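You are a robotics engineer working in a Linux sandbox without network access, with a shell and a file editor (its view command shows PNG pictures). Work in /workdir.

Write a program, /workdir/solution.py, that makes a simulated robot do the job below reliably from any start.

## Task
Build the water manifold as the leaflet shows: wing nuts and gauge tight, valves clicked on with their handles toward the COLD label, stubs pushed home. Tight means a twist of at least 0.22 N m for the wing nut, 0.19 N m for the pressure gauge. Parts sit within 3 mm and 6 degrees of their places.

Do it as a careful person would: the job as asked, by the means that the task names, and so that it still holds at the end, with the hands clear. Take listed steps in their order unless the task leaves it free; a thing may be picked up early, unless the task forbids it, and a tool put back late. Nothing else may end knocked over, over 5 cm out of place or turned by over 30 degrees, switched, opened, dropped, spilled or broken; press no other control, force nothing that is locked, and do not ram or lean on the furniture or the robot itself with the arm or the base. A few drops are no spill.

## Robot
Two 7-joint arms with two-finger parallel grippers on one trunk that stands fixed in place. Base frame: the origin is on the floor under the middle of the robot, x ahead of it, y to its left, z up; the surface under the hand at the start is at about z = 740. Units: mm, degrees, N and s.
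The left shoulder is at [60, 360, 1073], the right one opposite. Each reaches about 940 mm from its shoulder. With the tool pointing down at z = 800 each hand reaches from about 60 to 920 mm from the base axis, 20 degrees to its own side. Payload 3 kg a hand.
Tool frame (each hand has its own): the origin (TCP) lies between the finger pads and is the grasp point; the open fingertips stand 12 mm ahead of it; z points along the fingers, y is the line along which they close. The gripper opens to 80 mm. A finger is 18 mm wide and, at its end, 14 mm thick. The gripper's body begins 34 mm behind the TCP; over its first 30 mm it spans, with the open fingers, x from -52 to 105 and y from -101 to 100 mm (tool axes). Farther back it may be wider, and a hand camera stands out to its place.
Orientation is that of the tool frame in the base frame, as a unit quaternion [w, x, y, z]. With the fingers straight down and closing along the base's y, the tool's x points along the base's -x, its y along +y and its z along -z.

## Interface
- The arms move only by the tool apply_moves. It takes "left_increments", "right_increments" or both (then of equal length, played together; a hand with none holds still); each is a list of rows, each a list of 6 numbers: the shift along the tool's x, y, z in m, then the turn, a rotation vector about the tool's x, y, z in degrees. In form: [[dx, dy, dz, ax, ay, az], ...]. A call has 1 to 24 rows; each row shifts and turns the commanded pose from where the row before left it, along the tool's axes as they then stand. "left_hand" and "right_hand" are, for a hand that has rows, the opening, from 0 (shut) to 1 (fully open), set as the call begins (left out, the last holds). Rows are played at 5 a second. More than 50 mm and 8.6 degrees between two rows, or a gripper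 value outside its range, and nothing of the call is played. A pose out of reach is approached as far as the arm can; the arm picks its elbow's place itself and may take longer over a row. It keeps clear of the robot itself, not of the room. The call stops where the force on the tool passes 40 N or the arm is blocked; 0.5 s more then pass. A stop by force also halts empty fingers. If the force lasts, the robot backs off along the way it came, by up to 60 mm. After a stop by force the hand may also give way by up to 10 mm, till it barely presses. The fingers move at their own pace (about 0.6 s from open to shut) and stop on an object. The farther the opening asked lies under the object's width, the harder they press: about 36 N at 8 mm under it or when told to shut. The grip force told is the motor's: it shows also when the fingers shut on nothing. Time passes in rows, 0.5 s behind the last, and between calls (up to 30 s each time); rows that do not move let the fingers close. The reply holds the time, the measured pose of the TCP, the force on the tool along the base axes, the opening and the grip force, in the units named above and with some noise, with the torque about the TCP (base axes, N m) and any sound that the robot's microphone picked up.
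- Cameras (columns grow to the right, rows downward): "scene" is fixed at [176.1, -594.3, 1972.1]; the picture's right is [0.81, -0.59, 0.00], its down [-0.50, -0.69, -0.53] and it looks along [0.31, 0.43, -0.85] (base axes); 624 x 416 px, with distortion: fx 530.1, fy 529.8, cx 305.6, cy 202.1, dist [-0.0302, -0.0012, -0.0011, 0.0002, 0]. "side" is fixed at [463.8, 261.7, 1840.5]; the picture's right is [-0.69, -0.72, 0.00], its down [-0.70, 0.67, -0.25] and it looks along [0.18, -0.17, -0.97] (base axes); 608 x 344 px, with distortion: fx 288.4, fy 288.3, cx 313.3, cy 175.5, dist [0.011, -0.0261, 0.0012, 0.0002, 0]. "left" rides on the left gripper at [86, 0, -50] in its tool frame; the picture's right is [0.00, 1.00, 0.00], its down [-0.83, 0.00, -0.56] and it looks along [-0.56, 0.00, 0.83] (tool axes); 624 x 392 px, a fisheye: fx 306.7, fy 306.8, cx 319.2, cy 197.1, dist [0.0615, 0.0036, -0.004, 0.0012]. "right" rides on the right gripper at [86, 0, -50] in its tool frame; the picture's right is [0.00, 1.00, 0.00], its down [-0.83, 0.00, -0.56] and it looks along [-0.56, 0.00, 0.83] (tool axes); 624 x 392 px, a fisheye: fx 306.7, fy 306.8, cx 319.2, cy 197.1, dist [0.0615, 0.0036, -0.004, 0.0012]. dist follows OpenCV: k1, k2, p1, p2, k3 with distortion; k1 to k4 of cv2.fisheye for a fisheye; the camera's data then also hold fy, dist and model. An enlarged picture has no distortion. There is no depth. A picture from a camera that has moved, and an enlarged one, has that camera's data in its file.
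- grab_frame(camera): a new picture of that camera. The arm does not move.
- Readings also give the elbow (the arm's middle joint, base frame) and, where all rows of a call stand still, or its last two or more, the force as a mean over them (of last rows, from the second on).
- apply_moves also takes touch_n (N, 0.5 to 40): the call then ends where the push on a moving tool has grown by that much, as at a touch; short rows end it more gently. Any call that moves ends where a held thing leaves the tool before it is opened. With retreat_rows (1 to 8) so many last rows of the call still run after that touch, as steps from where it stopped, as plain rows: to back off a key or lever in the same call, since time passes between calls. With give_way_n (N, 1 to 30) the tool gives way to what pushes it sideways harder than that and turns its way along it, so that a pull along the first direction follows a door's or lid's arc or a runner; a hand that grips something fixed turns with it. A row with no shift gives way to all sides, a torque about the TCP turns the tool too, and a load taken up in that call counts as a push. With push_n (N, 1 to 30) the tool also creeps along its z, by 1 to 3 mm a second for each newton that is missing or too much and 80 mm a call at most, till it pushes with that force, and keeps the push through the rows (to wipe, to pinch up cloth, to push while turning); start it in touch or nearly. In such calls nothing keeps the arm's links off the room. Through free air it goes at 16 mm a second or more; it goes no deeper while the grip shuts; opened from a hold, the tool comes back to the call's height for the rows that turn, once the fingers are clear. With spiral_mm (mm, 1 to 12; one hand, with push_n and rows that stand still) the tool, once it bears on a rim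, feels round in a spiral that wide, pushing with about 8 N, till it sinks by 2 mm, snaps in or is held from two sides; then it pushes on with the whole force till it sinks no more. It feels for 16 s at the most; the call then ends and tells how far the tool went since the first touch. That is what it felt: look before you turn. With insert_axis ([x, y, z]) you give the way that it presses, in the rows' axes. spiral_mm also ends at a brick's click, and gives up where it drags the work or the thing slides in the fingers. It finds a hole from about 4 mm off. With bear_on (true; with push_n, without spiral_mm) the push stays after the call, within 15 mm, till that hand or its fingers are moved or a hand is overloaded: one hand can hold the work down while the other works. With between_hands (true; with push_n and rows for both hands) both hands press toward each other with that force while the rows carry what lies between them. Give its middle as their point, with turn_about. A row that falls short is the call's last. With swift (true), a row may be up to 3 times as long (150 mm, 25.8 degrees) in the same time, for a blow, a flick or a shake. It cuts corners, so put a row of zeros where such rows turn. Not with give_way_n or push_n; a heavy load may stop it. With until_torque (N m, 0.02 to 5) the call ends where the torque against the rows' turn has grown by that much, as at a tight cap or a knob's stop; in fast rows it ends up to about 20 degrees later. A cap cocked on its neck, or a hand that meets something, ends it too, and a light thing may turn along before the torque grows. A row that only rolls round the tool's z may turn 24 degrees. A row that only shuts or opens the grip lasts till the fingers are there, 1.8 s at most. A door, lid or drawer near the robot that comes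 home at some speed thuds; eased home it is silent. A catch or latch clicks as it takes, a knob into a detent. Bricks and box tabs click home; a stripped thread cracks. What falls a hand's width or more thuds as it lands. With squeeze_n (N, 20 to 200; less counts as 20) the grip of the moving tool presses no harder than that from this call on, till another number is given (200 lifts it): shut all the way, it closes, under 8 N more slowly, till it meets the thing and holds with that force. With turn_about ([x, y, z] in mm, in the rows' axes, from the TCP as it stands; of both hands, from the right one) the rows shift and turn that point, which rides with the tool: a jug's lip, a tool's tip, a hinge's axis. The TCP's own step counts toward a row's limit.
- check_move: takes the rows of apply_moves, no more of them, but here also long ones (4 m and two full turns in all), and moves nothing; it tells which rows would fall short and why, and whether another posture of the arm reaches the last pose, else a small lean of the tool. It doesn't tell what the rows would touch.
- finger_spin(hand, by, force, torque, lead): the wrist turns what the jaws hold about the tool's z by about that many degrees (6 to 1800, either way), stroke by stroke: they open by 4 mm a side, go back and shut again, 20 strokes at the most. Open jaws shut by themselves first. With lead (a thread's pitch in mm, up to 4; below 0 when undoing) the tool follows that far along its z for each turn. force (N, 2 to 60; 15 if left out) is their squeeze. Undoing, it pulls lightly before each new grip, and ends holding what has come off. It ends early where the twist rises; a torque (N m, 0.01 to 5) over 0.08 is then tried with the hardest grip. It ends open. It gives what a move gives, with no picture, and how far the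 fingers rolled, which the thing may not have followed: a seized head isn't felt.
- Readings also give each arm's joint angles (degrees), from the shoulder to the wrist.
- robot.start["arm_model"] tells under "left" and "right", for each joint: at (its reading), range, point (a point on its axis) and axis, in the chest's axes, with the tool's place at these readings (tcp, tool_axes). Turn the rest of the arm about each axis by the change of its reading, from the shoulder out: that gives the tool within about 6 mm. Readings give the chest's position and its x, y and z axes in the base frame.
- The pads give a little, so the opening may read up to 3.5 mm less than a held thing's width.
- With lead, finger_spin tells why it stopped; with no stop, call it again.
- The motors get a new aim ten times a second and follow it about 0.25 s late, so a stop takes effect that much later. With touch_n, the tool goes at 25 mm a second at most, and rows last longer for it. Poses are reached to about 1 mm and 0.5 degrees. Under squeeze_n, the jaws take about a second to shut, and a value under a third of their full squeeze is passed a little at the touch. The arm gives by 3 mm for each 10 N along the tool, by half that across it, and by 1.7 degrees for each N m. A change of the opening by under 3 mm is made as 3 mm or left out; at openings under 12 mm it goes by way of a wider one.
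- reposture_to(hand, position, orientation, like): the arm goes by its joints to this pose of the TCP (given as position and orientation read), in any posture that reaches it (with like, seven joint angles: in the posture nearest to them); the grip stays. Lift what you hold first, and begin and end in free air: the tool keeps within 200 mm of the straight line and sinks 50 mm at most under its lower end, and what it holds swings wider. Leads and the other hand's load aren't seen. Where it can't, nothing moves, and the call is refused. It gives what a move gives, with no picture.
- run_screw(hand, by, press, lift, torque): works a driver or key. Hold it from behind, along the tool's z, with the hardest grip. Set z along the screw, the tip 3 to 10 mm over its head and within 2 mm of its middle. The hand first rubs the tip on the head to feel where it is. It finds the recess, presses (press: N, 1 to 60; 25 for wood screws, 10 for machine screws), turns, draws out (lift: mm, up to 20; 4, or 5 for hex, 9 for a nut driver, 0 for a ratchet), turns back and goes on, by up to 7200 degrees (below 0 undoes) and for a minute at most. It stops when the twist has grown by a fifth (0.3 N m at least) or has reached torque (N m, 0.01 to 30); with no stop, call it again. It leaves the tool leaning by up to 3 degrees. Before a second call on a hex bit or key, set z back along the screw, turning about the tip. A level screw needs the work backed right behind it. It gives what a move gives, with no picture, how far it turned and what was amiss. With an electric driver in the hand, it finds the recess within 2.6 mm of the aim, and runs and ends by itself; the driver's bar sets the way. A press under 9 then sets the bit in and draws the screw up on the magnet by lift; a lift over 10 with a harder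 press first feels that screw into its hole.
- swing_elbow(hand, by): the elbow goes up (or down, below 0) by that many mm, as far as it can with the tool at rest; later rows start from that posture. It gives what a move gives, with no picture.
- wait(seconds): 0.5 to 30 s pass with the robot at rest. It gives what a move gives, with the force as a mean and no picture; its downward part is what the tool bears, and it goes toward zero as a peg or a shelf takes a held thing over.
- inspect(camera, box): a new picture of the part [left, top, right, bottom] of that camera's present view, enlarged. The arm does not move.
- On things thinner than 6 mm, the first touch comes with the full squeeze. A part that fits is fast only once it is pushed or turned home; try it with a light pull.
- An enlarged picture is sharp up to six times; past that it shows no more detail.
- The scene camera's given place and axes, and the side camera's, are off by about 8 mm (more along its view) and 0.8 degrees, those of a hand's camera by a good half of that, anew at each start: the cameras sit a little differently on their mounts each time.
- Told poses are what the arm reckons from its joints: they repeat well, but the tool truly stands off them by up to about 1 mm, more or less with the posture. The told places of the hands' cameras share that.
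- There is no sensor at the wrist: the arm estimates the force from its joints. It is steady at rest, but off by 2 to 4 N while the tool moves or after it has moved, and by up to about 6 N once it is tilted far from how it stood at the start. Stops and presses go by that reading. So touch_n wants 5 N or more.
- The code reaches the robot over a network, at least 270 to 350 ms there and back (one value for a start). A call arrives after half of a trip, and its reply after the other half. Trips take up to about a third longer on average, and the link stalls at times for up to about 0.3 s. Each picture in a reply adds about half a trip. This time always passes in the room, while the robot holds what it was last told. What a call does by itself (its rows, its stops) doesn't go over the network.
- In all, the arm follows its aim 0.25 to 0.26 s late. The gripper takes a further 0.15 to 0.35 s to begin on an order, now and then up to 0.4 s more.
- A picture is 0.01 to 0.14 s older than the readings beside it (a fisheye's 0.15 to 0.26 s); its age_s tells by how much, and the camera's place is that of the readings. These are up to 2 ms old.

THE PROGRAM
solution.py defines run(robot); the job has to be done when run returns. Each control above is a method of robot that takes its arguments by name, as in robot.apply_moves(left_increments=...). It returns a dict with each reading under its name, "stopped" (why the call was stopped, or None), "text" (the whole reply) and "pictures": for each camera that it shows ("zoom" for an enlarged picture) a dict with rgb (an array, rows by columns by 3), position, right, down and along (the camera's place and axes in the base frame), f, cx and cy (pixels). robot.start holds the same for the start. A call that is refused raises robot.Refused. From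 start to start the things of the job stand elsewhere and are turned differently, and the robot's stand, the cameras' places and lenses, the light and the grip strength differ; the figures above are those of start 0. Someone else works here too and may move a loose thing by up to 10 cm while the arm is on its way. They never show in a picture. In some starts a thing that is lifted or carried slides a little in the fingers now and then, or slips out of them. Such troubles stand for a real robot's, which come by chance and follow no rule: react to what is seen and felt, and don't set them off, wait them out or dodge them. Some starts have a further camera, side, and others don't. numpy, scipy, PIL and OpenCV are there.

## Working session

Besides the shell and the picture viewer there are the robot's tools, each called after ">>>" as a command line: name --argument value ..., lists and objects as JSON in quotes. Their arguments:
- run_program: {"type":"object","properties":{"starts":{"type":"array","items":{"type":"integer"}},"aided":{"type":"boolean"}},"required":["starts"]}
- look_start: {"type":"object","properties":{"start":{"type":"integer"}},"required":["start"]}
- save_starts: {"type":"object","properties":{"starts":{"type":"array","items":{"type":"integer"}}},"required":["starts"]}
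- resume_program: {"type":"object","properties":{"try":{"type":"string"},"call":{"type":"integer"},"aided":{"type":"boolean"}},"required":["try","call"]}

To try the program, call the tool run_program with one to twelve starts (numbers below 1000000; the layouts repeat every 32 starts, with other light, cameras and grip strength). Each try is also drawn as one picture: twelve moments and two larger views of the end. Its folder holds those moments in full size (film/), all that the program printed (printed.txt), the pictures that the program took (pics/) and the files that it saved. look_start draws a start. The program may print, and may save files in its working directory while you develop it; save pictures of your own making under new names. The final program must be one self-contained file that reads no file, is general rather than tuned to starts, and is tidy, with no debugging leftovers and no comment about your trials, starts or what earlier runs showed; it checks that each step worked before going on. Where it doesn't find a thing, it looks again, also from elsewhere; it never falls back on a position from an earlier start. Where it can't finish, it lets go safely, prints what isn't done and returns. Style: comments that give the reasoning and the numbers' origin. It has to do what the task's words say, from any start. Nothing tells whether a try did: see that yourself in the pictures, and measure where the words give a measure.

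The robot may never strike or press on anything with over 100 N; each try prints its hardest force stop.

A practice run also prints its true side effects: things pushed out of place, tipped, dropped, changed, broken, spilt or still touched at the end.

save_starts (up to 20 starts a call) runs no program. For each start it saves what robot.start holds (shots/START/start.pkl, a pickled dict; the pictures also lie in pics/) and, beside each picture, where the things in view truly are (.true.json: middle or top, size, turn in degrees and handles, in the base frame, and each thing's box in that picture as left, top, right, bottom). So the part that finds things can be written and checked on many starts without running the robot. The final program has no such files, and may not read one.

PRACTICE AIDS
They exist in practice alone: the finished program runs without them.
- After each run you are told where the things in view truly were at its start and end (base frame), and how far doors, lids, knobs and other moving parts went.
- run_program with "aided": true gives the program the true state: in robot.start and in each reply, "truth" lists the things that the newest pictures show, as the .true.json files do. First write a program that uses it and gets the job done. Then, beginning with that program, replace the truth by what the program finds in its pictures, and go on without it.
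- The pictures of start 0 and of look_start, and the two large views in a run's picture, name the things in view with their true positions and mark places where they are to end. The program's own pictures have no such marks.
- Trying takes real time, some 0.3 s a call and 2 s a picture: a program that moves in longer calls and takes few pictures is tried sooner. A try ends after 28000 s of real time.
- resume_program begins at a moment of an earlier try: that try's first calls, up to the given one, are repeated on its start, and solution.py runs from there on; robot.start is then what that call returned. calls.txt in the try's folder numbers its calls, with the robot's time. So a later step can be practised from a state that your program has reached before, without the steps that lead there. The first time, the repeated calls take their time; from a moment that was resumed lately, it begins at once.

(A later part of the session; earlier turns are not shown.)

```bash
cd /workdir && cat src/j_job.py
```

```text
# ---------------------------------------------------------------------------------------------
# The leaflet
# ---------------------------------------------------------------------------------------------

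class Thread:
    """pitch, and travel from the first turn to the seat, in mm; torque: what counts as tight.
    The fingers hold width mm at a height, asking for the opening grip, and go back at clear."""

    def __init__(self, pitch, travel, torque, height, width, grip, clear):
        self.pitch, self.travel, self.torque = pitch, travel, torque
        self.height, self.width, self.grip, self.clear = height, width, grip, clear


# The nut is held by its hub, with the wings between the pads, so that it cannot slip far. The gauge
# seats hard, so it is held lightly: the pads slip before its thread can suffer.
NUT_THREAD = Thread(pitch=1.25, travel=8.5, torque=0.22, height=16.5, width=17.8, grip=0, clear=56)
GAUGE_THREAD = Thread(pitch=1.4, travel=5.8, torque=0.19, height=43, width=50, grip=46.5, clear=60)


class Seat:
    """The place on the board for one thing, which sinks in by depth mm after it meets the rim.
    lean: how far the hand may lean there; turns: how the thing may be turned in it;
    on: the seat of the part that it sits on; push: whether it has to be pushed home."""

    def __init__(self, name, kind, at, depth, lean, turns=(0,), on=None, thread=None, push=False):
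        self.name, self.kind, self.place, self.depth, self.lean = name, kind, shift(*at), depth, lean
        self.turns, self.on, self.thread, self.push = turns, on, thread, push
        self.slip = 4 if push else 0
        self.thing, self.fast = None, not (thread or push)

    @property
    def done(self):
        return bool(self.thing and self.fast)

    def nearest(self, board, T):
        """The pose in this seat that is most like T."""
        spin = heading((inv(board.T @ self.place) @ T)[:3, 0])
        if self.turns is not ROUND:
            spin = min(self.turns, key=lambda allowed: abs(wrap(allowed - spin)))
        return board.T @ self.place @ turn('z', spin)

    def admits(self, board, T):
        """Whether a thing at T sits here, by the task's 3 mm and 6 degrees."""
        miss = offset(self.nearest(board, T), T)
        if self.thread:
            miss[2] -= np.clip(miss[2], -self.thread.travel, 0)
        return norm(miss[:3]) < 3 and np.degrees(norm(miss[3:])) < 6


def leaflet():
    """The steps in their order, each a list of seats."""
    lanes, names = {BLUE: -LANE, RED: LANE}, {BLUE: 'cold', RED: 'hot'}
    ends = {-STUD: 'closed', STUD: 'inlet'}
    port_top = CRADLE_FLOOR + PORT_TOP
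    manifolds = {colour: Seat(f'{names[colour]} manifold', MANIFOLD[colour], (0, y, CRADLE_FLOOR), 12, 35)
                 for colour, y in lanes.items()}
    straps = [Seat(f'strap at the {end} end', STRAP, (x, 0, STUD_TOP - 30), 19, 35, (0, 180))
              for x, end in ends.items()]
    nuts = [Seat(f'wing nut at the {end} end', NUT, (x, 0, STUD_TOP - 5.5), 5.5, 46, ROUND, thread=NUT_THREAD)
            for x, end in ends.items()]
    gauge = Seat('gauge', GAUGE, (GAUGE_PORT, -LANE, port_top - 7.7), 7.7, 46, ROUND, manifolds[BLUE], GAUGE_THREAD)
    valves, stubs = [], []
    for colour, y in lanes.items():
        for number, x in enumerate(PORTS[colour], 1):
            valves.append(Seat(f'{names[colour]} valve {number}', VALVE[colour], (x, y, port_top - 14), 14, 20,
                               on=manifolds[colour], push=True))
            stubs.append(Seat(f'{names[colour]} stub {number}', STUB[colour], (x, y, port_top + 22), 20, 50,
                              ROUND, on=valves[-1], push=True))
    return [list(manifolds.values()), straps, nuts, [gauge], valves, stubs]


# ---------------------------------------------------------------------------------------------
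# The work
# ---------------------------------------------------------------------------------------------

# Places on its own half of the bench that a hand's camera looks at, and the hand's yaw and tilt.
SURVEY = [(500, 480, 0, 30), (640, 330, 70, 8), (780, 170, 0, 14), (520, 130, -80, 14), (740, 450, -170, 16)]

# Like LOOSE and FLAT: for a thing in the fingers, in its seat, and just seen.
HELD = np.array([3, 3, 3, 0.1, 0.1, 0.1])
SEATED = np.array([0.7, 0.7, 3, 0.03, 0.03, 0.15])
STILL = np.array([1, 1, 0.4, 0.004, 0.004, 0.01])


class Setback(Exception):
    """Something went otherwise than planned."""


class Job:
    SETBACKS = 6        # in one step, before it is given up

    def __init__(self, robot):
        self.arms = [Arm(robot, 'left'), Arm(robot, 'right')]
        self.scene, self.steps, self.surveys = Scene(), leaflet(), 0

    def run(self):
        try:
            for seats in self.steps:
                self.do(seats)
        except Setback:
            print('Not done:', ', '.join(seat.name for seats in self.steps for seat in seats if not seat.done))
        for arm in self.arms:
            with contextlib.suppress(Setback):
                self.free_hand(arm)
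                self.travel(arm, arm.park)

    def do(self, seats):
        """One step of the leaflet. After a setback the hands are freed and all is looked at again."""
        for setbacks in range(self.SETBACKS + 1):
            try:
                if setbacks or not self.surveys:
                    for arm in self.arms:
                        self.free_hand(arm)
                    self.survey()
                # A part may be set down twice on its way, and then has to be made fast.
                for _ in range(4 * len(seats) + 1):
                    if not self.advance(seats):
                        return
                raise Setback('the step does not come to an end')
            except Setback as setback:
                print('Setback:', setback)
        raise Setback('too many setbacks')

    def advance(self, seats):
        """Does the next thing that the seats need; False if they need nothing more."""
        if not self.scene.of(BOARD):
            raise Setback('the board is not found')
        for seat, thing in itertools.product(seats, self.scene.loose()):
            if not seat.thing and thing.kind is seat.kind and seat.admits(self.scene.board, thing.T):
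                self.note_seated(seat, thing)
        for seat in seats:
            if seat.thing and not seat.fast:
                self.tighten(seat) if seat.thread else self.press(seat)
                return True
        empty = [seat for seat in seats if not seat.thing]
        if empty:
            move = self.pick(*self.choose(empty))
            self.insert(move) if move.seat else self.set_down(move)
        return bool(empty)

    def choose(self, seats):
        """A planner and its move for one of the seats, setting the part down as seldom as can be."""
        planners = [Planner(self.scene, self.arms, thing, seat)
                    for seat in seats for thing in self.scene.loose() if thing.kind is seat.kind]
        for stops, planner in itertools.product(range(3), planners):
            move = planner.plan(stops)
            if move:
                return planner, move
        raise Setback(f'{"no way to bring" if planners else "no part found for"} the {seats[0].name}')

    # Looking

    def survey(self):
        """Looks the bench over with both hands, each time from other places, and once more if a
        part is missing."""
        for _ in range(2):
            dx, dy, share = [(0, 0, 1), (-20, -60, 0.75), (20, 50, 0.55)][self.surveys % 3]
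            views = []
            for arm in self.arms:
                own = []
                for x, y, yaw, tilt in SURVEY:
                    side = arm.chain.side
                    camera = (shift(x + dx, (y + dy) * side, TABLE) @ turn('z', share * yaw * side)
                              @ turn('y', tilt) @ DOWN @ pose(CAMERA[:3, :3]) @ shift(z=-435))
                    self.travel(arm, camera @ inv(CAMERA), opening=80)
                    own.append(arm.picture())
                if not self.surveys:
                    sight_fingers(own)
                views += own
            self.scene.update(views) if self.surveys else self.scene.begin(views)
            self.surveys += 1
            if not any(kind.pinches or kind is BOARD for kind in self.scene.missing()):
                return

    def see_board(self, view, give):
        if not self.scene.follow_board([view], give):
            raise Setback('the board is not where it was')

    def see_load(self, arm, view):
        """Measures how the thing sits in the fingers. It can slide there, and turn about the line
        along which they close."""
        thing, others = arm.load, self.scene.without(arm.load)
        score, found = refined(thing.copy(view.tool @ inv(arm.hold), HELD), [view], others, (6, 3))
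        if score < GOOD:
            starts = [view.tool @ turn('y', swing) @ inv(arm.hold) for swing in (0, 20, -20)]
            score, found = best_of([(score + 0.05, found)] + [
                refined(thing.copy(T, LOOSE), [view], others, (10, 5)) for T in starts])
        if score < POOR:
            raise Setback(f'the {thing.kind.name} is not seen in the fingers')
        thing.put(found.T)
        arm.hold = inv(thing.T) @ view.tool

    def see_seated(self, arm, seat, thing):
        """Checks that the thing sits in its seat; if not, it counts as loose."""
        board = self.scene.board
        if seat.thing:
            board.riders.remove(thing)
            seat.thing = None
        within = inv(board.T) @ thing.T
        view = arm.picture(thing.middle, thing.shape.radius + 45)
        self.see_board(view, FLAT)
        score, found = refined(thing.copy(board.T @ within, SEATED), [view], self.scene.without(thing), (5, 2))
        thing.put(found.T)
        if score < POOR or not seat.admits(board, thing.T):
            raise Setback(f'the {seat.name} does not sit right')
        self.note_seated(seat, thing)

    def note_seated(self, seat, thing):
        T = seat.nearest(self.scene.board, thing.T)
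        if seat.thread:
            T = shift(z=np.clip(thing.T[2, 3] - T[2, 3], -seat.thread.travel, 0)) @ T
        seat.thing, thing.T = thing, T
        self.scene.board.riders.append(thing)

    # Moving

    def travel(self, arm, goal, **options):
        """Takes the tool straight up, and across to a safe height above goal. The other arm makes way."""
        for other in self.arms:
            if other is not arm and goal is not arm.park and norm((other.aim - other.park)[:2, 3]) > 20:
                self.travel(other, other.park)
        outline = np.vstack([BODY, finger_points(40)]
                            + ([apply(inv(arm.hold), arm.load.shape.skin[:200])] if arm.load else []))
        poses = arm.line(arm.aim, goal)
        points = apply(poses, outline)
        # The hand also stays over any small part that someone may have put in its way.
        floor = np.maximum(Relief(self.scene.without(arm.load)).height(points, 30) + 25, TABLE + 75)
        heights = poses[:, 2, 3] + np.maximum((floor - points[..., 2]).max(1), 0)
        poses[:, 2, 3] = np.minimum(np.maximum.accumulate(heights), np.maximum.accumulate(heights[::-1])[::-1])
        rise = [poses[0]] * 2 if poses[0, 2, 3] > arm.aim[2, 3] + 3 else []
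        if not arm.move(*rise, *poses[1:], poses[-1], **options):
            raise Setback(f'the {arm.name} hand was stopped on its way')

    def pick(self, planner, move):
        """Takes hold of the thing. The plan is made anew from a close picture."""
        thing = move.thing
        for _ in range(3):
            arm, planned = move.arm, thing.T @ move.hold
            self.travel(arm, planned, opening=80)
            view = arm.picture(thing.middle, thing.shape.radius + 30)
            score, found = settle(thing, [thing.T], [view], self.scene.without(thing))
            if score < FAIR:
                raise Setback(f'the {thing.kind.name} is not where it was')
            thing.put(found.T)
            move = next(filter(None, map(planner.plan, range(3))), None)
            if not move:
                raise Setback(f'no way to take the {thing.kind.name}')
            change = offset(planned, thing.T @ move.hold)
            if move.arm is arm and norm(change[:2]) < 15 and np.degrees(norm(change[3:])) < 25:
                break
        else:
            self.travel(move.arm, thing.T @ move.hold, opening=80)
        arm, goal = move.arm, thing.T @ move.hold
        arm.descend(goal, 5, opening=move.width + PLAY)
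        if norm((arm.T - goal)[:3, 3]) > 3.5:
            raise Setback(f'the fingers met something at the {thing.kind.name}')
        self.grip(arm, move.width, thing)
        arm.load, arm.hold = thing, inv(thing.T) @ arm.aim
        return move

    def grip(self, arm, width, thing, opening=0):
        arm.rest(opening=opening)
        if arm.opening > width + 2:
            arm.rest(2)
        # The pads give, so the opening reads up to 3.5 mm under the width.
        if not width - 4.5 < arm.opening < width + 2:
            raise Setback(f'the fingers did not get the {thing.kind.name}')

    def let_go(self, arm, opening=None):
        """Opens the fingers, and tracks the commanded pose anew now that nothing holds the hand."""
        opening = min(opening or arm.opening + PLAY, 80)
        arm.rest(opening=opening)
        if arm.opening < opening - 3:
            arm.rest(3)
        arm.load, arm.aim = None, arm.T

    def set_down(self, move):
        arm, thing = move.arm, move.thing
        self.travel(arm, move.end @ arm.hold)
        self.see_load(arm, arm.picture(apply(arm.T @ inv(arm.hold), thing.shape.middle), thing.shape.radius + 25))
        arm.descend(shift(z=-2) @ move.end @ arm.hold, 8)
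        thing.put(arm.T @ inv(arm.hold))
        if thing.T[2, 3] > move.end[2, 3] + 6:
            raise Setback(f'the {thing.kind.name} met something on its way down')
        self.let_go(arm)
        thing.put(shift(z=move.end[2, 3] - thing.T[2, 3]) @ thing.T)
        self.travel(arm, arm.aim)

    def free_hand(self, arm):
        """Leaves the hand empty and clear; what it still holds is set down on the bench."""
        thing = arm.load
        if thing:
            arm.rest(3)
        if thing and arm.opening > 3:
            self.travel(arm, arm.aim)
            thing.put(arm.aim @ inv(arm.hold))
            end = Planner(self.scene, [arm], thing).aside(arm.hold, arm.opening)
            if end is not None:
                self.travel(arm, end @ arm.hold)
            # It is not known how the thing hangs, so the hand feels for the bench.
            low = thing.kind.grounded(arm.aim @ inv(arm.hold), TABLE - 15)
            arm.descend(low @ arm.hold, 45)
            thing.put(arm.T @ inv(arm.hold))
        if arm.opening < 75:
            self.let_go(arm)
        self.travel(arm, arm.aim)

    # Fitting

    def line_up(self, arm, seat, wide):
        """The tool's pose that seats its load, from one picture of both, so that the errors of
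        the camera and of the arm cancel."""
        thing, board = arm.load, self.scene.board
        thing.put(arm.T @ inv(arm.hold))
        mouth = apply(board.T @ seat.place, [0, 0, seat.depth])
        view = arm.picture() if wide else arm.picture((mouth + thing.middle) / 2, thing.shape.radius + 30)
        self.see_load(arm, view)
        self.see_board(view, FLAT if wide else STILL)
        goal = seat.nearest(board, thing.T)
        if seat.on and not wide:
            # The part below has some play of its own.
            base, mouth = seat.on.thing, apply(goal, [0, 0, seat.depth])
            found = refined(base.copy(base.T, STILL), [view], self.scene.without(base), (2,))[1]
            goal = shift(*(apply(found.T @ inv(base.T), mouth) - mouth)[:2]) @ goal
        return goal @ arm.hold

    def insert(self, move):
        arm, seat, thing = move.arm, move.seat, move.thing
        self.travel(arm, shift(z=seat.depth) @ move.end @ arm.hold)
        for _ in range(3):
            goal = self.line_up(arm, seat, wide=True)
            if norm((goal - arm.aim)[:2, 3]) < 12 and angle(goal[:3, 2], arm.aim[:3, 2]) < 10:
                break
            self.travel(arm, shift(z=seat.depth) @ goal)
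        # A push fit may hold the part up soon after it has entered; all others go right down.
        entered = seat.depth - 4 if seat.push else 2.8
        arm.clicked = False
        for attempt in range(3):
            if not arm.descend(shift(z=seat.depth + 7) @ goal, 0):
                raise Setback(f'the {thing.kind.name} met something over its seat')
            goal = self.line_up(arm, seat, wide=False)
            arm.descend(shift(z=-3) @ goal, seat.depth + 7)
            if attempt and arm.T[2, 3] - goal[2, 3] > entered:
                arm.rest(push_n=12, spiral_mm=4, insert_axis=(-arm.aim[2, :3]).tolist())
            if arm.opening < 3:
                raise Setback(f'the {thing.kind.name} slipped out of the fingers')
            if arm.T[2, 3] - goal[2, 3] < entered:
                break
            arm.move(shift(z=seat.depth + 7 + goal[2, 3] - arm.aim[2, 3]) @ arm.aim, stride=10)
        else:
            raise Setback(f'the {seat.name} does not go in')
        if seat.push:
            self.push(arm, seat, 24)
        self.let_go(arm)
        thing.put(goal @ inv(arm.hold))
        self.travel(arm, arm.aim)
        self.see_seated(arm, seat, thing)

    def push(self, arm, seat, most):
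        """Pushes down in two stages, till the part clicks. Arm and pads give about 0.7 mm a newton."""
        for force in (most / 2, most):
            if not arm.clicked:
                arm.move(shift(z=-0.8 * force) @ arm.aim, stride=2, touch_n=force)
        seat.fast = arm.clicked

    def over_seat(self, seat, height, sweep, opening):
        """The arm, and the roll, with which an upright hand best sweeps these angles over a seat."""
        relief, options = Relief(self.scene.without(seat.thing)), []
        point = seat.thing.T[:3, 3] + height * UP
        for arm, joint in itertools.product(self.arms, (0, 15, -15, 30, -30)):
            roll = arm.chain.middle_roll(point) + joint
            tools = shift(*point) @ turn('z', roll + np.array(sweep)) @ DOWN
            costs = arm.chain.strain(tools, relief) + crowding(tools, np.full(len(tools), opening - PLAY), relief)
            options.append((costs.max() + arm.way(arm.aim, tools[0]) + abs(joint) / 30, arm, roll))
        cost, arm, roll = min(options, key=lambda option: option[0])
        if np.isinf(cost):
            raise Setback(f'no room for a hand over the {seat.name}')
        return arm, roll

    def press(self, seat):
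        """Presses a part home from above with the shut fingertips, which cannot slip as a grip does."""
        thing = seat.thing
        height = thing.shape.corners[:, 2].max() + 12
        arm, roll = self.over_seat(seat, height, [0], PLAY)
        above = lambda: shift(*thing.T[:3, 3] + height * UP) @ turn('z', roll) @ DOWN
        self.travel(arm, above(), opening=0)
        self.see_seated(arm, seat, thing)
        arm.clicked = False
        arm.descend(shift(z=-3) @ above(), 10)
        self.push(arm, seat, 30)
        self.travel(arm, arm.aim)
        self.see_seated(arm, seat, thing)
        # It has now had the hardest push that such a fit needs, and it is seen to be down.
        seat.fast = True

    def tighten(self, seat):
        """Screws the part down by half turns, clockwise from above."""
        thing, thread = seat.thing, seat.thread
        arm, middle = self.over_seat(seat, thread.height, range(-105, 106, 15), thread.clear)
        tool = lambda roll: shift(*thing.T[:3, 3] + thread.height * UP) @ turn('z', roll) @ DOWN
        # The farthest back that the hand can begin, in line with the wings.
        first = lambda: middle + 115 - (middle + 115 - heading(thing.T[:3, 0])) % (360 / len(thing.kind.twins))
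        self.travel(arm, tool(first()), opening=thread.clear)
        self.see_seated(arm, seat, thing)
        roll, floor = first(), (self.scene.board.T @ seat.place)[2, 3] - thread.travel
        self.travel(arm, tool(roll))
        if not arm.descend(tool(roll), 5):
            raise Setback(f'the fingers met something at the {seat.name}')
        for stroke in range(int(2 * thread.travel / thread.pitch) + 8):
            self.grip(arm, thread.width, thing, thread.grip)
            unloaded, held = arm.twist, None
            # The first strokes bear down a little so that the thread takes; the last ones go slowly.
            degrees = roll - (middle - 90)
            sink = thread.pitch * degrees / 360 + (stroke < 2)
            stride = 22.5 if thing.T[2, 3] - floor > 2 else 12
            if not arm.play(rolls(degrees, stride, sink), until_torque=0.37):
                # The stop lets the twist go again, and may be a false one. So it is built up anew.
                for _ in range(12):
                    if arm.twist - unloaded < 0.5:
                        arm.play(rolls(3))
                held = arm.twist
            self.let_go(arm, thread.clear)
            turned = 120 + wrap(roll - roll_of(arm.T) - 120)
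            roll -= turned
            thing.put(shift(z=max(-thread.pitch * turned / 360, floor - thing.T[2, 3])) @ thing.T @ turn('z', -turned))
            # The torque reading wanders as the arm moves, but its fall at letting go is good to 0.03 N m.
            if held is not None and held - arm.twist > thread.torque + 0.1:
                seat.fast = True
                break
            back = 180 * (roll < middle - 70)
            if not arm.play(arm.rows([tool(roll)]) + rolls(-back)):
                raise Setback(f'the fingers met something at the {seat.name}')
            roll += back
        self.travel(arm, arm.aim)
        self.see_seated(arm, seat, thing)
        if not seat.fast or thing.T[2, 3] - floor > 3:
            seat.fast = False
            raise Setback(f'the {seat.name} does not draw tight')


def run(robot):
    Job(robot).run()
```

```bash
cd /workdir && cat tools/fake.py tools/plan.py tools/stuck.py tools/staged.py tools/data.py tools/rec.py tools/lg.sh tools/all.sh tools/build.sh
```

```text
# offline fake robot: kinematic, crude contact, ray-cast pictures.  env: TROUBLE=seed, SURVEY=1, VERB=1, STEPS=a:b
__name__='x';exec(open('/workdir/tools/chk.py').read())
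import traceback
RGB=np.array([[205,178,138],[175,135,35],[195,42,40],[36,80,172],[30,30,32],[142,141,138],[0,0,0],[105,100,92]],np.float32)
LIGHT=unit(np.array([.3,.2,1.]))
_pl={}
def planes_of(h):
    if id(h) not in _pl: _pl[id(h)]=(h,np.unique(h.equations.round(5),axis=0))
    return _pl[id(h)][1]
FH={}
def render(cam,f,cen,things,tool,opening,rng):
    N=624;u=(np.arange(N)[:,None]-cen)/f;D=(np.stack(np.broadcast_arrays(u[None,:,0],u[:,1:],1.),-1)@cam[:3,:3].T).astype(np.float32);o=cam[:3,3]
    Z=np.where(D[...,2]<0,(TABLE-o[2])/np.minimum(D[...,2],-1e-6),1e6).astype(np.float32);P=o+D*Z[...,None]
    on=(P[...,0]>290)&(P[...,0]<1200)&(np.abs(P[...,1])<680)
    im=np.where(on[...,None],RGB[0]*(1+.02*np.sin(P[...,1:2]/3+np.sin(P[...,:1]/40))),np.float32([150,148,145])).astype(np.float32)
    items=[(t.T,h,c) for t in things for h,(_,c) in zip(t.shape.hulls,t.shape.pieces)]
    k=round(float(opening),1)
    if k not in FH: FH[k]=[ConvexHull(c) for c in finger_corners(k)]
    items+=[(tool,h,BLACK if i%2==0 else GREY) for i,h in enumerate(FH[k])]
    ci=inv(cam)
    for T,h,c in items:
        L=apply(ci@T,h.points)
        if L[:,2].max()<5: continue
        if L[:,2].min()<5: a,b=np.zeros(2,int),np.full(2,N)
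        else:
            uv=f*L[:,:2]/L[:,2:]+cen;a=np.clip(uv.min(0),0,N).astype(int);b=np.clip(uv.max(0)+2,0,N).astype(int)
        if (b<=a).any(): continue
        pl=(planes_of(h)@inv(T));s=(slice(a[1],b[1]),slice(a[0],b[0]));d=D[s].reshape(-1,3)
        r=d@pl[:,:3].T.astype(np.float32);h0=(pl[:,:3]@o+pl[:,3]).astype(np.float32);r[np.abs(r)<1e-7]=1e-7;t=-h0/r
        en=np.where(r<0,t,-1);i=en.argmax(1);en=en[np.arange(len(i)),i];lv=np.where(r>0,t,1e7).min(1)
        hit=((en<lv)&(en>5)&(en<Z[s].ravel())).reshape(Z[s].shape)
        n=pl[i,:3].reshape(hit.shape+(3,))[hit];Z[s][hit]=en.reshape(hit.shape)[hit]
        im[s][hit]=RGB[c]*(.62+.38*np.maximum(n@LIGHT,-.3))[:,None]
    im=cv2.GaussianBlur(im,(0,0),.9)+rng.normal(0,1.5,im.shape)
    return np.clip(im,0,255).astype(np.uint8)
class Fake:
    class Refused(Exception): pass
    def __init__(s,n,trouble):
        s.start=pickle.load(open(f'/workdir/shots/{n}/start.pkl','rb'));s.things=load(n)[0];s.rng=np.random.default_rng(n+100*trouble);s.trouble=trouble
        for t in s.things:
            if t.kind.pinches and t.info[0] is False and levelled(t) is not None and abs(levelled(t)[2,3]-t.T[2,3])<1.5 and norm(offset(levelled(t),t.T)[3:])<.1: t.T=levelled(t)
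        s.board=[t for t in s.things if t.kind is BOARD][0];s.seats=[x for st in leaflet() for x in st];s.t=0;s.calls=0;s.pics=0;s.events=[];s.order=[]
        s.h={}
        for h in('left','right'):
            a=types.SimpleNamespace(chain=Chain(s.start,h),T=pose(Rot.from_quat(np.roll(s.start[h+'_orientation'],-1)).as_matrix(),s.start[h+'_position']),open=80.,ask=80.,load=None,G=None,twist=0.,fixed=None)
            a.C=a.T.copy();s.h[h]=a
        s.moved=0;s.drops=0;s.cpu=time.process_time()
    def ev(s,m):
        s.events.append(m)
        if VERB: print('   ! %.0f'%s.t,m)
    def reply(s,stopped=None,text=''):
        r={'stopped':stopped,'text':text,'t':s.t}
        for h,a in s.h.items():
            T=nudge(a.T,np.r_[s.rng.normal(0,.2,3),s.rng.normal(0,.002,3)])
            r.update({h+'_position':T[:3,3],h+'_orientation':np.roll(Rot.from_matrix(T[:3,:3]).as_quat(),1),h+'_opening':a.open,h+'_wrist_force':np.zeros(3),h+'_ft_torque':np.r_[0,0,a.twist+s.rng.normal(0,.02)],h+'_joint angles':np.zeros(7)})
        s.cpu=time.process_time();return r
    def tick(s): s.t+=time.process_time()-s.cpu+.35;s.calls+=1
    def seat_of(s,t): return next((x for x in s.seats if x.thing is t),None)
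    def aligned(s,t,T):
        for x in s.seats:
            if x.kind is t.kind and x.thing is None and (x.on is None or x.on.thing):
                G=x.nearest(s.board,T);m=offset(G,T)
                if norm(m[:2])<1.2 and np.degrees(norm(m[3:5]))<4 and abs(np.degrees(m[5]))<8 and m[2]<x.depth+6: return x,G,m[2]
    def contact(s,a,T):
        H=apply(T,np.vstack([BODY,finger_points(a.open)]))
        if H[:,2].min()<TABLE-.3: return 'hand-table'
        L=None
        if a.load:
            LT=T@a.G;al=s.aligned(a.load,LT)
            if al:
                if al[2]<0: return 'seat'
            else:
                L=apply(LT,np.vstack([a.load.shape.skin[:500],a.load.shape.corners[::3]]))
                if L[:,2].min()<min(TABLE,a.low)-.2: return 'load-table'
        for t in s.things:
            if t is a.load or t is a.fixed: continue
            for P,w in((H,'hand'),(L,'load')):
                if P is None or (w=='load' and t in a.touching): continue
                P=P[norm(P-t.middle)<t.shape.radius]
                if len(P) and t.shape.distance(apply(inv(t.T),P)).min()<-.4: return w+'-'+t.kind.name
    def release(s,a,dropped=False):
        t=a.load;a.load=None;al=None if dropped else s.aligned(t,t.T)
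        if al and al[2]<al[0].depth-1:
            x=al[0];t.T=al[1];x.thing=t;s.board.riders.append(t);s.order.append(x.name);x.fast=x.fast or getattr(t,'clicked',False);x.angle=0
            if not x.thread: s.ev('seated '+x.name) if VERB else None
            return
        low=apply(t.T,t.shape.corners)[:,2].min()-TABLE;T=Thing(t.kind,t.kind.grounded(t.T,TABLE));T=levelled(T)
        if low>4 or T is None or dropped:
            if not dropped: s.ev('FELL %s %.0f'%(t.kind.name,low))
            rest=t.kind.rests[s.rng.integers(len(t.kind.rests))];s.scatter(t,shift(*t.middle[:2],TABLE)@turn('z',s.rng.uniform(0,360))@rest,0)
        else:
            if np.degrees(norm(offset(T,t.T)[3:]))>6: s.ev('TIPPED %s %.0f'%(t.kind.name,np.degrees(norm(offset(T,t.T)[3:]))))
            t.T=T
    def scatter(s,t,T,lo):
        R=Relief([x for x in s.things if x is not t and x not in t.riders])
        for k in range(300):
            d=s.rng.uniform(lo,100 if lo else 30+k);b=s.rng.uniform(0,7);U=shift(d*np.cos(b),d*np.sin(b))@T;P=apply(U,t.shape.skin[:300])
            if R.height(P,10).max()<=TABLE and P[:,0].min()>320 and P[:,0].max()<900 and np.abs(P[:,1]).max()<620: t.put(U);return True
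    def grip(s,a,ask):
        if ask>a.open+.5:
            if a.load: s.release(a)
            a.fixed=None;a.twist=0;a.open=ask
            c=s.contact(a,a.T)
            if c: s.ev('OPEN INTO '+c)
            return
        if a.load or a.fixed: return
        for t in sorted(s.things,key=lambda t:norm(t.middle-a.T[:3,3])):
            if norm(t.middle-a.T[:3,3])>t.shape.radius+15 or not t.kind.pinches: continue
            P=apply(inv(a.T)@t.T,np.vstack([t.shape.skin,t.shape.edge]));P=P[(np.abs(P[:,0])<9)&(P[:,2]>-10)&(P[:,2]<12)&(np.abs(P[:,1])<a.open/2+1)]
            if len(P) and np.ptp(P[:,1])>ask:
                a.open=np.ptp(P[:,1])-1.2;x=s.seat_of(t)
                if x and (x.thread and x.angle>0 or x.thread and abs(a.T[2,2])>.999 or x.push and x.fast): a.fixed=t;return
                if x: s.board.riders.remove(t);x.thing=None;s.ev('UNSEATED '+x.name)
                t.T=a.T@shift(y=-(P[:,1].max()+P[:,1].min())/2)@inv(a.T)@t.T;a.load=t;a.G=inv(a.T)@t.T;t.clicked=False
                P=apply(t.T,np.vstack([t.shape.skin[:500],t.shape.corners[::3]]));a.low=P[:,2].min();a.lifted=0
                a.touching=[o for o in s.things if o is not t and o.shape.distance(apply(inv(o.T),P[::2])).min()<0 ];a.z0=a.T[2,3];return
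        a.open=ask
    def apply_moves(s,left_increments=None,right_increments=None,left_hand=None,right_hand=None,touch_n=None,until_torque=None,push_n=None,spiral_mm=None,insert_axis=None):
        s.tick();h='left' if left_increments is not None else 'right';a=s.h[h];rows=np.array(left_increments if h=='left' else right_increments,float);ask=left_hand if h=='left' else right_hand
        assert 1<=len(rows)<=24 and np.isfinite(rows).all()
        for r in rows: assert norm(r[:3])<=.05 and (norm(r[3:])<=8.6 or(norm(r[3:5])==0 and abs(r[5])<=24)),r
        if ask is not None:
            if abs(ask*80-a.ask)>1 and not rows[0].any(): s.t+=.7
            a.ask=ask*80;s.grip(a,ask*80)
        s.t+=.5;text=''
        if spiral_mm:
            s.ev('spiral');s.t+=5
            for x in s.seats:
                if x.kind is a.load.kind and not x.thing:
                    m=offset(x.nearest(s.board,a.load.T),a.load.T)
                    if norm(m[:2])<4 and m[2]<x.depth+2: a.T=a.C=shift(*-m[:3])@a.T;a.load.T=a.T@a.G
            return s.reply()
        Cs=[a.C]
        for r in rows: Cs.append(Cs[-1]@nudge(np.eye(4),np.r_[1000*r[:3],np.radians(r[3:])]))
        if rows.any():
            q,ok=a.chain.solve(np.array(Cs));res=np.degrees(np.minimum(q-a.chain.lo,a.chain.hi-q))
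            if not ok.all() or np.abs(np.diff(q[:,6])).max()>1:
                i=np.argmin(ok);s.ev('REACH %s %s stretch %.0f q %s'%(h,Cs[i][:3,3].round(),a.chain.stretch(Cs[i]),np.degrees(q[i]).round()));return s.reply(text='out of reach')
            s.minres=min(getattr(s,'minres',99),res.min())
            if res.min()<8: i=res.min(1).argmin();s.ev('LIMIT %s %s q %s'%(h,Cs[i][:3,3].round(),np.degrees(q[i]).round()))
        if s.trouble and not a.load and not touch_n and norm(rows[:,:3].sum(0))>.15 and s.pics>10 and s.moved<2 and s.rng.random()<.12:
            t=min((t for t in s.things if (t.kind.pinches or t is s.board) and not s.seat_of(t) and t.kind not in STUB.values()),key=lambda t:norm(t.middle-Cs[-1][:3,3]))
            if s.rng.random()<.25: t=s.board
            T=shift(*t.middle)@turn('z',s.rng.uniform(-20,20))@shift(*-t.middle)@t.T
            if levelled(t) is not None and t.info and abs(t.kind.grounded(t.T,TABLE)[2,3]-t.T[2,3])<3 and s.scatter(t,T,30): s.moved+=1;s.ev('(moved %s)'%t.kind.name)
        for i,(A,B) in enumerate(zip(Cs,Cs[1:])):
            st=offset(A,B);d=norm(st[:3]);s.t+=max(.2,d/25) if touch_n else .2
            if not st.any(): continue
            n=int(np.ceil(max(d/(.7 if touch_n and d<3 else 3 if touch_n else 20),1)))
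            if a.fixed and abs(rows[i,5])>0:
                x=s.seat_of(a.fixed);full=x.thread.travel/x.thread.pitch*360;go=min(rows[i,5],full+30-x.angle);x.angle+=go
                a.fixed.T=shift(z=-(min(x.angle,full)-min(x.angle-go,full))/360*x.thread.pitch)@a.fixed.T@turn('z',-go)
                a.twist=a.twist+.06*rows[i,5] if x.angle>full else 0;x.fast=x.fast or a.twist>.25;a.C=a.T=B
                if until_torque and a.twist>until_torque: a.twist=.1;return s.reply('torque')
                continue
            for k in range(1,n+1):
                T=nudge(A,st*k/n);c=s.contact(a,T)
                if c:
                    a.C=a.T
                    if not touch_n: s.ev('COLLISION %s %s'%(c,T[:3,3].round()))
                    elif c not in('seat','load-table') and touch_n<10: s.ev('touch '+c)
                    if c=='seat' and touch_n and touch_n>15 and not a.load.clicked: a.load.clicked=True;text='sound: a click'
                    if c.startswith('hand') and touch_n and touch_n>15:
                        for x in s.seats:
                            if x.thing and norm((x.thing.T-T)[:2,3])<5: x.fast=True
                    return s.reply('force',text)
                a.C=a.T=T
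                if a.load:
                    a.load.T=T@a.G
                    if T[2,3]>a.z0+40: a.touching=[];a.low=TABLE
            if a.load and s.trouble and not touch_n and d>25 and apply(a.load.T,a.load.shape.corners)[:,2].min()>TABLE+60:
                u=s.rng.random()
                if u<.02:
                    a.G=shift(*a.T[2,:3]*-s.rng.uniform(1,4))@turn('y',s.rng.uniform(-8,8))@a.G;a.load.T=a.T@a.G;s.ev('(slid %s)'%a.load.kind.name)
                elif u<.027 and s.drops<2:
                    s.drops+=1;s.ev('(dropped %s)'%a.load.kind.name);s.release(a,True);a.open=a.ask;return s.reply('thing left')
        return s.reply(None,text)
    def inspect(s,camera,box):
        s.tick();s.t+=.15;s.pics+=1;a=s.h[camera];L=s.start['pictures'][camera];b=np.array(box,float);assert b[0]>=0 and b[1]>=0 and b[2]<=624 and b[3]<=392,box
        m=np.tan((b.reshape(2,2)-[L['cx'],L['cy']])/L['f']);cam=a.T@CAMERA;f=624/(m[1]-m[0]).max();cen=311.5-f*m.mean(0)
        rgb=render(cam,f,cen,s.things,a.T,a.open,s.rng)
        if VERB: cv2.imwrite('/tmp/fp/%03d.png'%s.pics,rgb[...,::-1])
        s.cpu=time.process_time()
        return {'pictures':{'zoom':dict(rgb=rgb,position=cam[:3,3],right=cam[:3,0],down=cam[:3,1],along=cam[:3,2],f=f,cx=cen[0],cy=cen[1])}}
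VERB=int(os.environ.get('VERB',0));os.makedirs('/tmp/fp',exist_ok=True)
def go(n):
    t0=time.time();R=Fake(n,int(os.environ.get('TROUBLE',0)));J=Job(R);log=[]
    if not os.environ.get('SURVEY'):
        J.scene.things=[Thing(t.kind,nudge(t.T,np.r_[R.rng.normal(0,.7,2),0,0,0,R.rng.normal(0,.01)])) for t in R.things];J.surveys=1;R.pics=10
        J.scene.bench=lambda x,y,m=0:(x>290+m)&(x<1200-m)&(np.abs(y)<680-m)
        for a in J.arms:
            a.wood=np.log(213/186),np.log(186/146);J.travel(a,a.park)
    pick=J.pick
    def logged(pl,m):
        m=pick(pl,m);w='%s%s:%d/%d%s'%(m.arm.name[0],m.thing.kind.name.split()[-1][:3],lean_of(m.thing.T@m.hold),lean_of(m.end@m.hold),'' if m.seat else '*');log.append(w)
        if VERB: print('%.0f'%R.t,w,'cost %.1f'%m.cost,'real %.0f'%(time.time()-t0))
        return m
    J.pick=logged
    try: J.run()
    except Exception: traceback.print_exc(file=sys.stdout)
    print(n,'OK' if all(x.done for x in R.seats) else 'FAIL','t %.0f calls %d pics %d real %.0f minres %.0f'%(R.t,R.calls,R.pics,time.time()-t0,R.minres),' '.join(log),[e for e in R.events if not e.startswith('seated')],flush=True)
for n in map(int,sys.argv[1:]): go(n)
exec(open('/workdir/tools/staged.py').read())
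for n in map(int,a):
    J=staged(n,0);log=[];t0=time.time();worst=0;ok='OK'
    try:
        for k,seats in enumerate(J.steps):
            for _ in range(25):
                empty=[s for s in seats if not s.thing]
                if not empty: break
                t1=time.time();P,m=J.choose(empty);worst=max(worst,time.time()-t1)
                log.append('%s%s%d/%d%s'%(m.arm.name[0],m.thing.kind.name.split()[-1][0],lean_of(m.thing.T@m.hold),lean_of(m.end@m.hold),'' if m.seat else '*'))
                for arm in J.arms: arm.aim=arm.park
                m.arm.aim=shift(z=70)@m.end@m.hold;m.thing.T=m.end
                if m.seat:
                    J.note_seated(m.seat,m.thing)
                    if m.seat.thread: J.over_seat(m.seat,m.seat.thread.height,range(-105,106,15),m.seat.thread.clear);m.thing.T=shift(z=-m.seat.thread.travel)@m.end
                    if m.seat.push: J.over_seat(m.seat,m.thing.shape.corners[:,2].max()+12,[0],PLAY)
    except Setback as e:
        ok='FAIL %s'%e;pickle.dump(([(t.kind.name,t.T,t in J.scene.loose()) for t in J.scene.things],k),open(f'/tmp/stuck{n}.pkl','wb'))
    print(n,ok,'moves %d cpu %.0f worst %.1f'%(len(log),time.time()-t0,worst),' '.join(log),flush=True)
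exec(open('/workdir/tools/staged.py').read())
def stuck(n):
    th,k=pickle.load(open(f'/tmp/stuck{n}.pkl','rb'));J=staged(n,0)
    J.scene.things=[Thing(KINDS[a],T) for a,T,l in th]
    for t,(a,T,l) in zip(J.scene.things,th):
        if not l and t.kind.pinches:
            for s in sum(J.steps,[]):
                if s.kind is t.kind and not s.thing and s.admits(J.scene.board,t.T): J.note_seated(s,t);break
    return J,k
def why(J,k):
    seats=[s for s in J.steps[k] if not s.thing];print('  empty',[s.name for s in seats],'board',J.scene.board.T[:2,3].round(),round(heading(J.scene.board.T[:3,0])))
    for t in J.scene.loose():
        if t.kind not in [s.kind for s in seats]: continue
        around=Relief(J.scene.without(t));H=holds_on(t,Relief([t],around),around);H0=holds_on(t,Relief([t]),Relief([]))
        msg='  %s at %s tilt %.0f holds %d/%d'%(t.kind.name,t.middle.round(),angle(t.T[:3,2],UP),len(H),len(H0))
        for arm in J.arms:
            if not len(H): break
            T=t.T@H.tools;c=arm.chain;sp=c.spans(T)
            if not sp.any(): msg+=' | %s nospan min %.0f'%(arm.name[0],c.stretch(T).min());continue
            T=T[sp][:600];q,r=c.solve(T);res=np.degrees(np.minimum(q-c.lo,c.hi-q)).min(1);ok=np.isfinite(c.strain(T,around))
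            msg+=' | %s span %d reach %d res %d ok %d'%(arm.name[0],len(T),r.sum(),(r&(res>15)).sum(),ok.sum())
        print(msg)
if __name__=='x' and a:
  for n in map(int,a):
    print(n);why(*stuck(n))
def topview(things,mark=(),tools=(),s=.42):
    im=np.full((int(850*s),int(1400*s),3),235,np.uint8);P=lambda p:np.int32(np.c_[700-p[:,1],1100-p[:,0]]*s*16)
    it=[(apply(t.T,c),col) for t in things for c,col in t.shape.pieces]
    for p,col in sorted(it,key=lambda x:x[0][:,2].max()): cv2.fillConvexPoly(im,cv2.convexHull(P(p)),tuple(map(int,RGB[col])),cv2.LINE_AA,4)
    for t in mark: cv2.circle(im,tuple(P(t.middle[None])[0]),int(16*s*(t.shape.radius+8)),(255,0,255),1,cv2.LINE_AA,4)
    for T in tools: cv2.polylines(im,[cv2.convexHull(P(apply(T,box(20,102,(-64,-34)))))],True,(0,150,0),1,cv2.LINE_AA,4)
    return im
import sys;a=sys.argv[1:];sys.argv=sys.argv[:1]
exec(open('/workdir/tools/fake.py').read())
def staged(n,k):
    R=Fake(n,0);J=Job(R);J.scene.things=[Thing(t.kind,t.T) for t in R.things];J.scene.bench=lambda x,y,m=0:(x>290+m)&(x<1200-m)&(np.abs(y)<680-m)
    for arm in J.arms: arm.aim=arm.park
    for seats in J.steps[:k]:
        for s in seats:
            t=[t for t in J.scene.loose() if t.kind is s.kind][0];t.T=J.scene.board.T@s.place@shift(z=-s.thread.travel if s.thread else 0);J.note_seated(s,t)
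    return J
import pickle,json,glob,time,sys,os,types
os.environ.setdefault('OMP_NUM_THREADS','1');os.environ.setdefault('OPENBLAS_NUM_THREADS','1')
os.system('/workdir/tools/build.sh /tmp/lib_%d.py'%os.getpid())
exec(compile(open('/tmp/lib_%d.py'%os.getpid()).read(),'/tmp/lib_%d.py'%os.getpid(),'exec'))
cv2.setNumThreads(1)
np.set_printoptions(precision=2,suppress=True,linewidth=170)
class A:
    def __init__(s,n): s.name=n;s.mount=np.eye(4);s.wood=None;s.opening=80
def survey(n):
    d=f'007_start{n}' if n<12 else f'025_start{n+32}' if n<24 else f'026_start{n+32}'
    arms={h:A(h) for h in('left','right')}
    return [View(p,arms[p['hand']]) for p in pickle.load(open(f'/workdir/runs/{d}/shots.pkl','rb'))]
def truth(n):
    out={}
    for f in glob.glob(f'/workdir/shots/{n}/pics/*.true.json'):
        d=json.load(open(f))
        for t in (d if isinstance(d,list) else d['things']): out[(t['name'],tuple(t['centre']))]=t
    return list(out.values())
def draw(view,things,scale=1,others=(),crop=None):
    im=cv2.resize(view.rgb,None,fx=scale,fy=scale,interpolation=cv2.INTER_CUBIC)
    for t in things:
        if not view.shows(t.middle,t.shape.radius): continue
        s=EdgeSearch(t,view,list(things)+list(others),1,t.middle)
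        if not s.count: continue
        for u in (view.project(s.points)[0]+.5)*scale-.5: cv2.circle(im,tuple((u*16).round().astype(int)),int(10),(0,255,0),-1,cv2.LINE_AA,4)
    if crop is not None:
        u=((view.project(crop[0])[0]+.5)*scale).astype(int);r=crop[1];im=np.pad(im,((r,r),(r,r),(0,0)));u=np.clip(u,0,np.array(im.shape[1::-1])-2*r);im=im[u[1]:u[1]+2*r,u[0]:u[0]+2*r]
    return im
def hs(ims):
    h=max(i.shape[0] for i in ims);return np.hstack([np.pad(i,((0,h-i.shape[0]),(0,3),(0,0))) for i in ims])
def vs(ims):
    w=max(i.shape[1] for i in ims);return np.vstack([np.pad(i,((0,3),(0,w-i.shape[1]),(0,0))) for i in ims])
def tile(ims,n,f='/workdir/v/a.png'): cv2.imwrite(f,vs([hs(ims[i:i+n]) for i in range(0,len(ims),n)])[...,::-1])
def six(A,B): return offset(A,B)*[1,1,1,57.3,57.3,57.3]
def ortho(views,z=742,res=2,lo=(250,-750),hi=(1150,750)):
    X,Y=np.meshgrid(np.arange(hi[0],lo[0],-res),np.arange(hi[1],lo[1],-res),indexing='ij');P=np.stack([X,Y,X*0+z],-1).astype(float)
    acc=np.zeros(X.shape+(3,));W=np.zeros(X.shape)+1e-9
    for v in views:
        uv,d=v.project(P);w=sample(v.free,uv)*(unit(v.camera[:3,3]-P)[...,2])**30;acc+=sample(v.rgb,uv)*w[...,None];W+=w
    return (acc/W[...,None]).astype(np.uint8)
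PAL=np.array([[200,170,120],[255,220,0],[255,0,0],[0,60,255],[0,0,0],[160,200,200],[0,160,0]],float)
def classes(m): return np.clip(np.tensordot(np.moveaxis(m[:6],0,-1),PAL[:6],1)*(1-m[6][...,None]*.8)+m[6][...,None]*PAL[6]*.8,0,255).astype(np.uint8)
import sys;ARGS=sys.argv[1:];sys.argv=sys.argv[:1]
exec(open('/workdir/tools/fake.py').read())
_R={}
def rec(run):
    if run not in _R: _R[run]=pickle.load(open(f'/workdir/runs/{run}/rec.pkl','rb'))
    return _R[run]
def state(d):
    th=[Thing(KINDS[n],T,g) for n,T,g in d['things']];b=[t for t in th if t.kind is BOARD]
    for i,f in d['seats']:
        if i is not None: b[0].riders.append(th[i])
    return th
def shot(run,n):
    """view, things (as believed before), things (as believed at the next dump), index of the load"""
    R,S=rec(run);_,_,k,d=[r for r in R if r[0]==n][0];f=sorted(glob.glob(f'/workdir/runs/{run}/pics/*_zoom.png'),key=lambda f:int(f.split('/')[-1].split('_')[0]))[::-1][sum(r[1]=='inspect' and r[0]>n for r in R)][:-4]
    p=json.load(open(f+'.json'));p['rgb']=cv2.imread(f+'.png')[...,::-1].copy()
    a=A(k['camera']);m=d['arms'][k['camera']=='right'];a.mount,a.wood,_,a.load,a.hold,a.opening=m
    nxt=sorted([(r[0]-.5,r[3]) for r in R if r[1]=='inspect' and r[0]>n]+[(c,s) for c,s in S.items() if c>=n],key=lambda x:x[0])
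    return View(p,a),state(d),state(nxt[0][1]) if nxt else None
def pics(run,pat):
    """picture numbers whose following log lines match"""
    out=[];n=None;ctx=''
    for l in open(f'/workdir/runs/{run}/log.txt'):
        if l.startswith('==') and not l.startswith('== see_load'): ctx=l
        if l.startswith('#') and ' pic ' in l: n=int(l.split()[0][1:]);c=ctx
        elif n and l.startswith('      fit') and re.search(pat,c+l,re.S): out.append((n,c.split()[1],l.split('fit ')[1].split(' (')[0]));n=None
    return out
import re
#!/bin/bash
# lg.sh RUN FROM TO : condensed log
awk -v a=$2 -v b=$3 '/^#/{n=substr($1,2)+0} n>=a&&n<=b' /workdir/runs/$1/log.txt | sed -E "s/(left|right) joints allow a turn about the tool's z of: \[[^]]*\]//; s/stopped in row ([0-9]+) \((left|right) hand\): the /STOP\1 /; s/; the commanded pose.*//; s/ on the tool changed by as much as was asked| grew by the amount asked//; s/cpu 0\.[0-9] //; s/ e 0.00//; s/[{}']//g; s/ +/ /g; s/-0\. /0 /g; s/\. / /g" | grep -v "^== \(advance\|line_up\|see_load\|see_seated\)\| pic " | ( [ -z "$Q" ] && sed -E 's/ q \[[^]]*\]//' || cat ) | cut -c1-200
#!/bin/bash
python3 $1 $(seq 1 2 31) > /tmp/odd.txt 2>&1 & python3 $1 $(seq 0 2 30) > /tmp/even.txt 2>&1; wait
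#!/bin/bash
# usage: build.sh OUT [extra files]
cd /workdir; out=$1; shift; cat $(ls src/[a-w]_*.py) "$@" > $out
```

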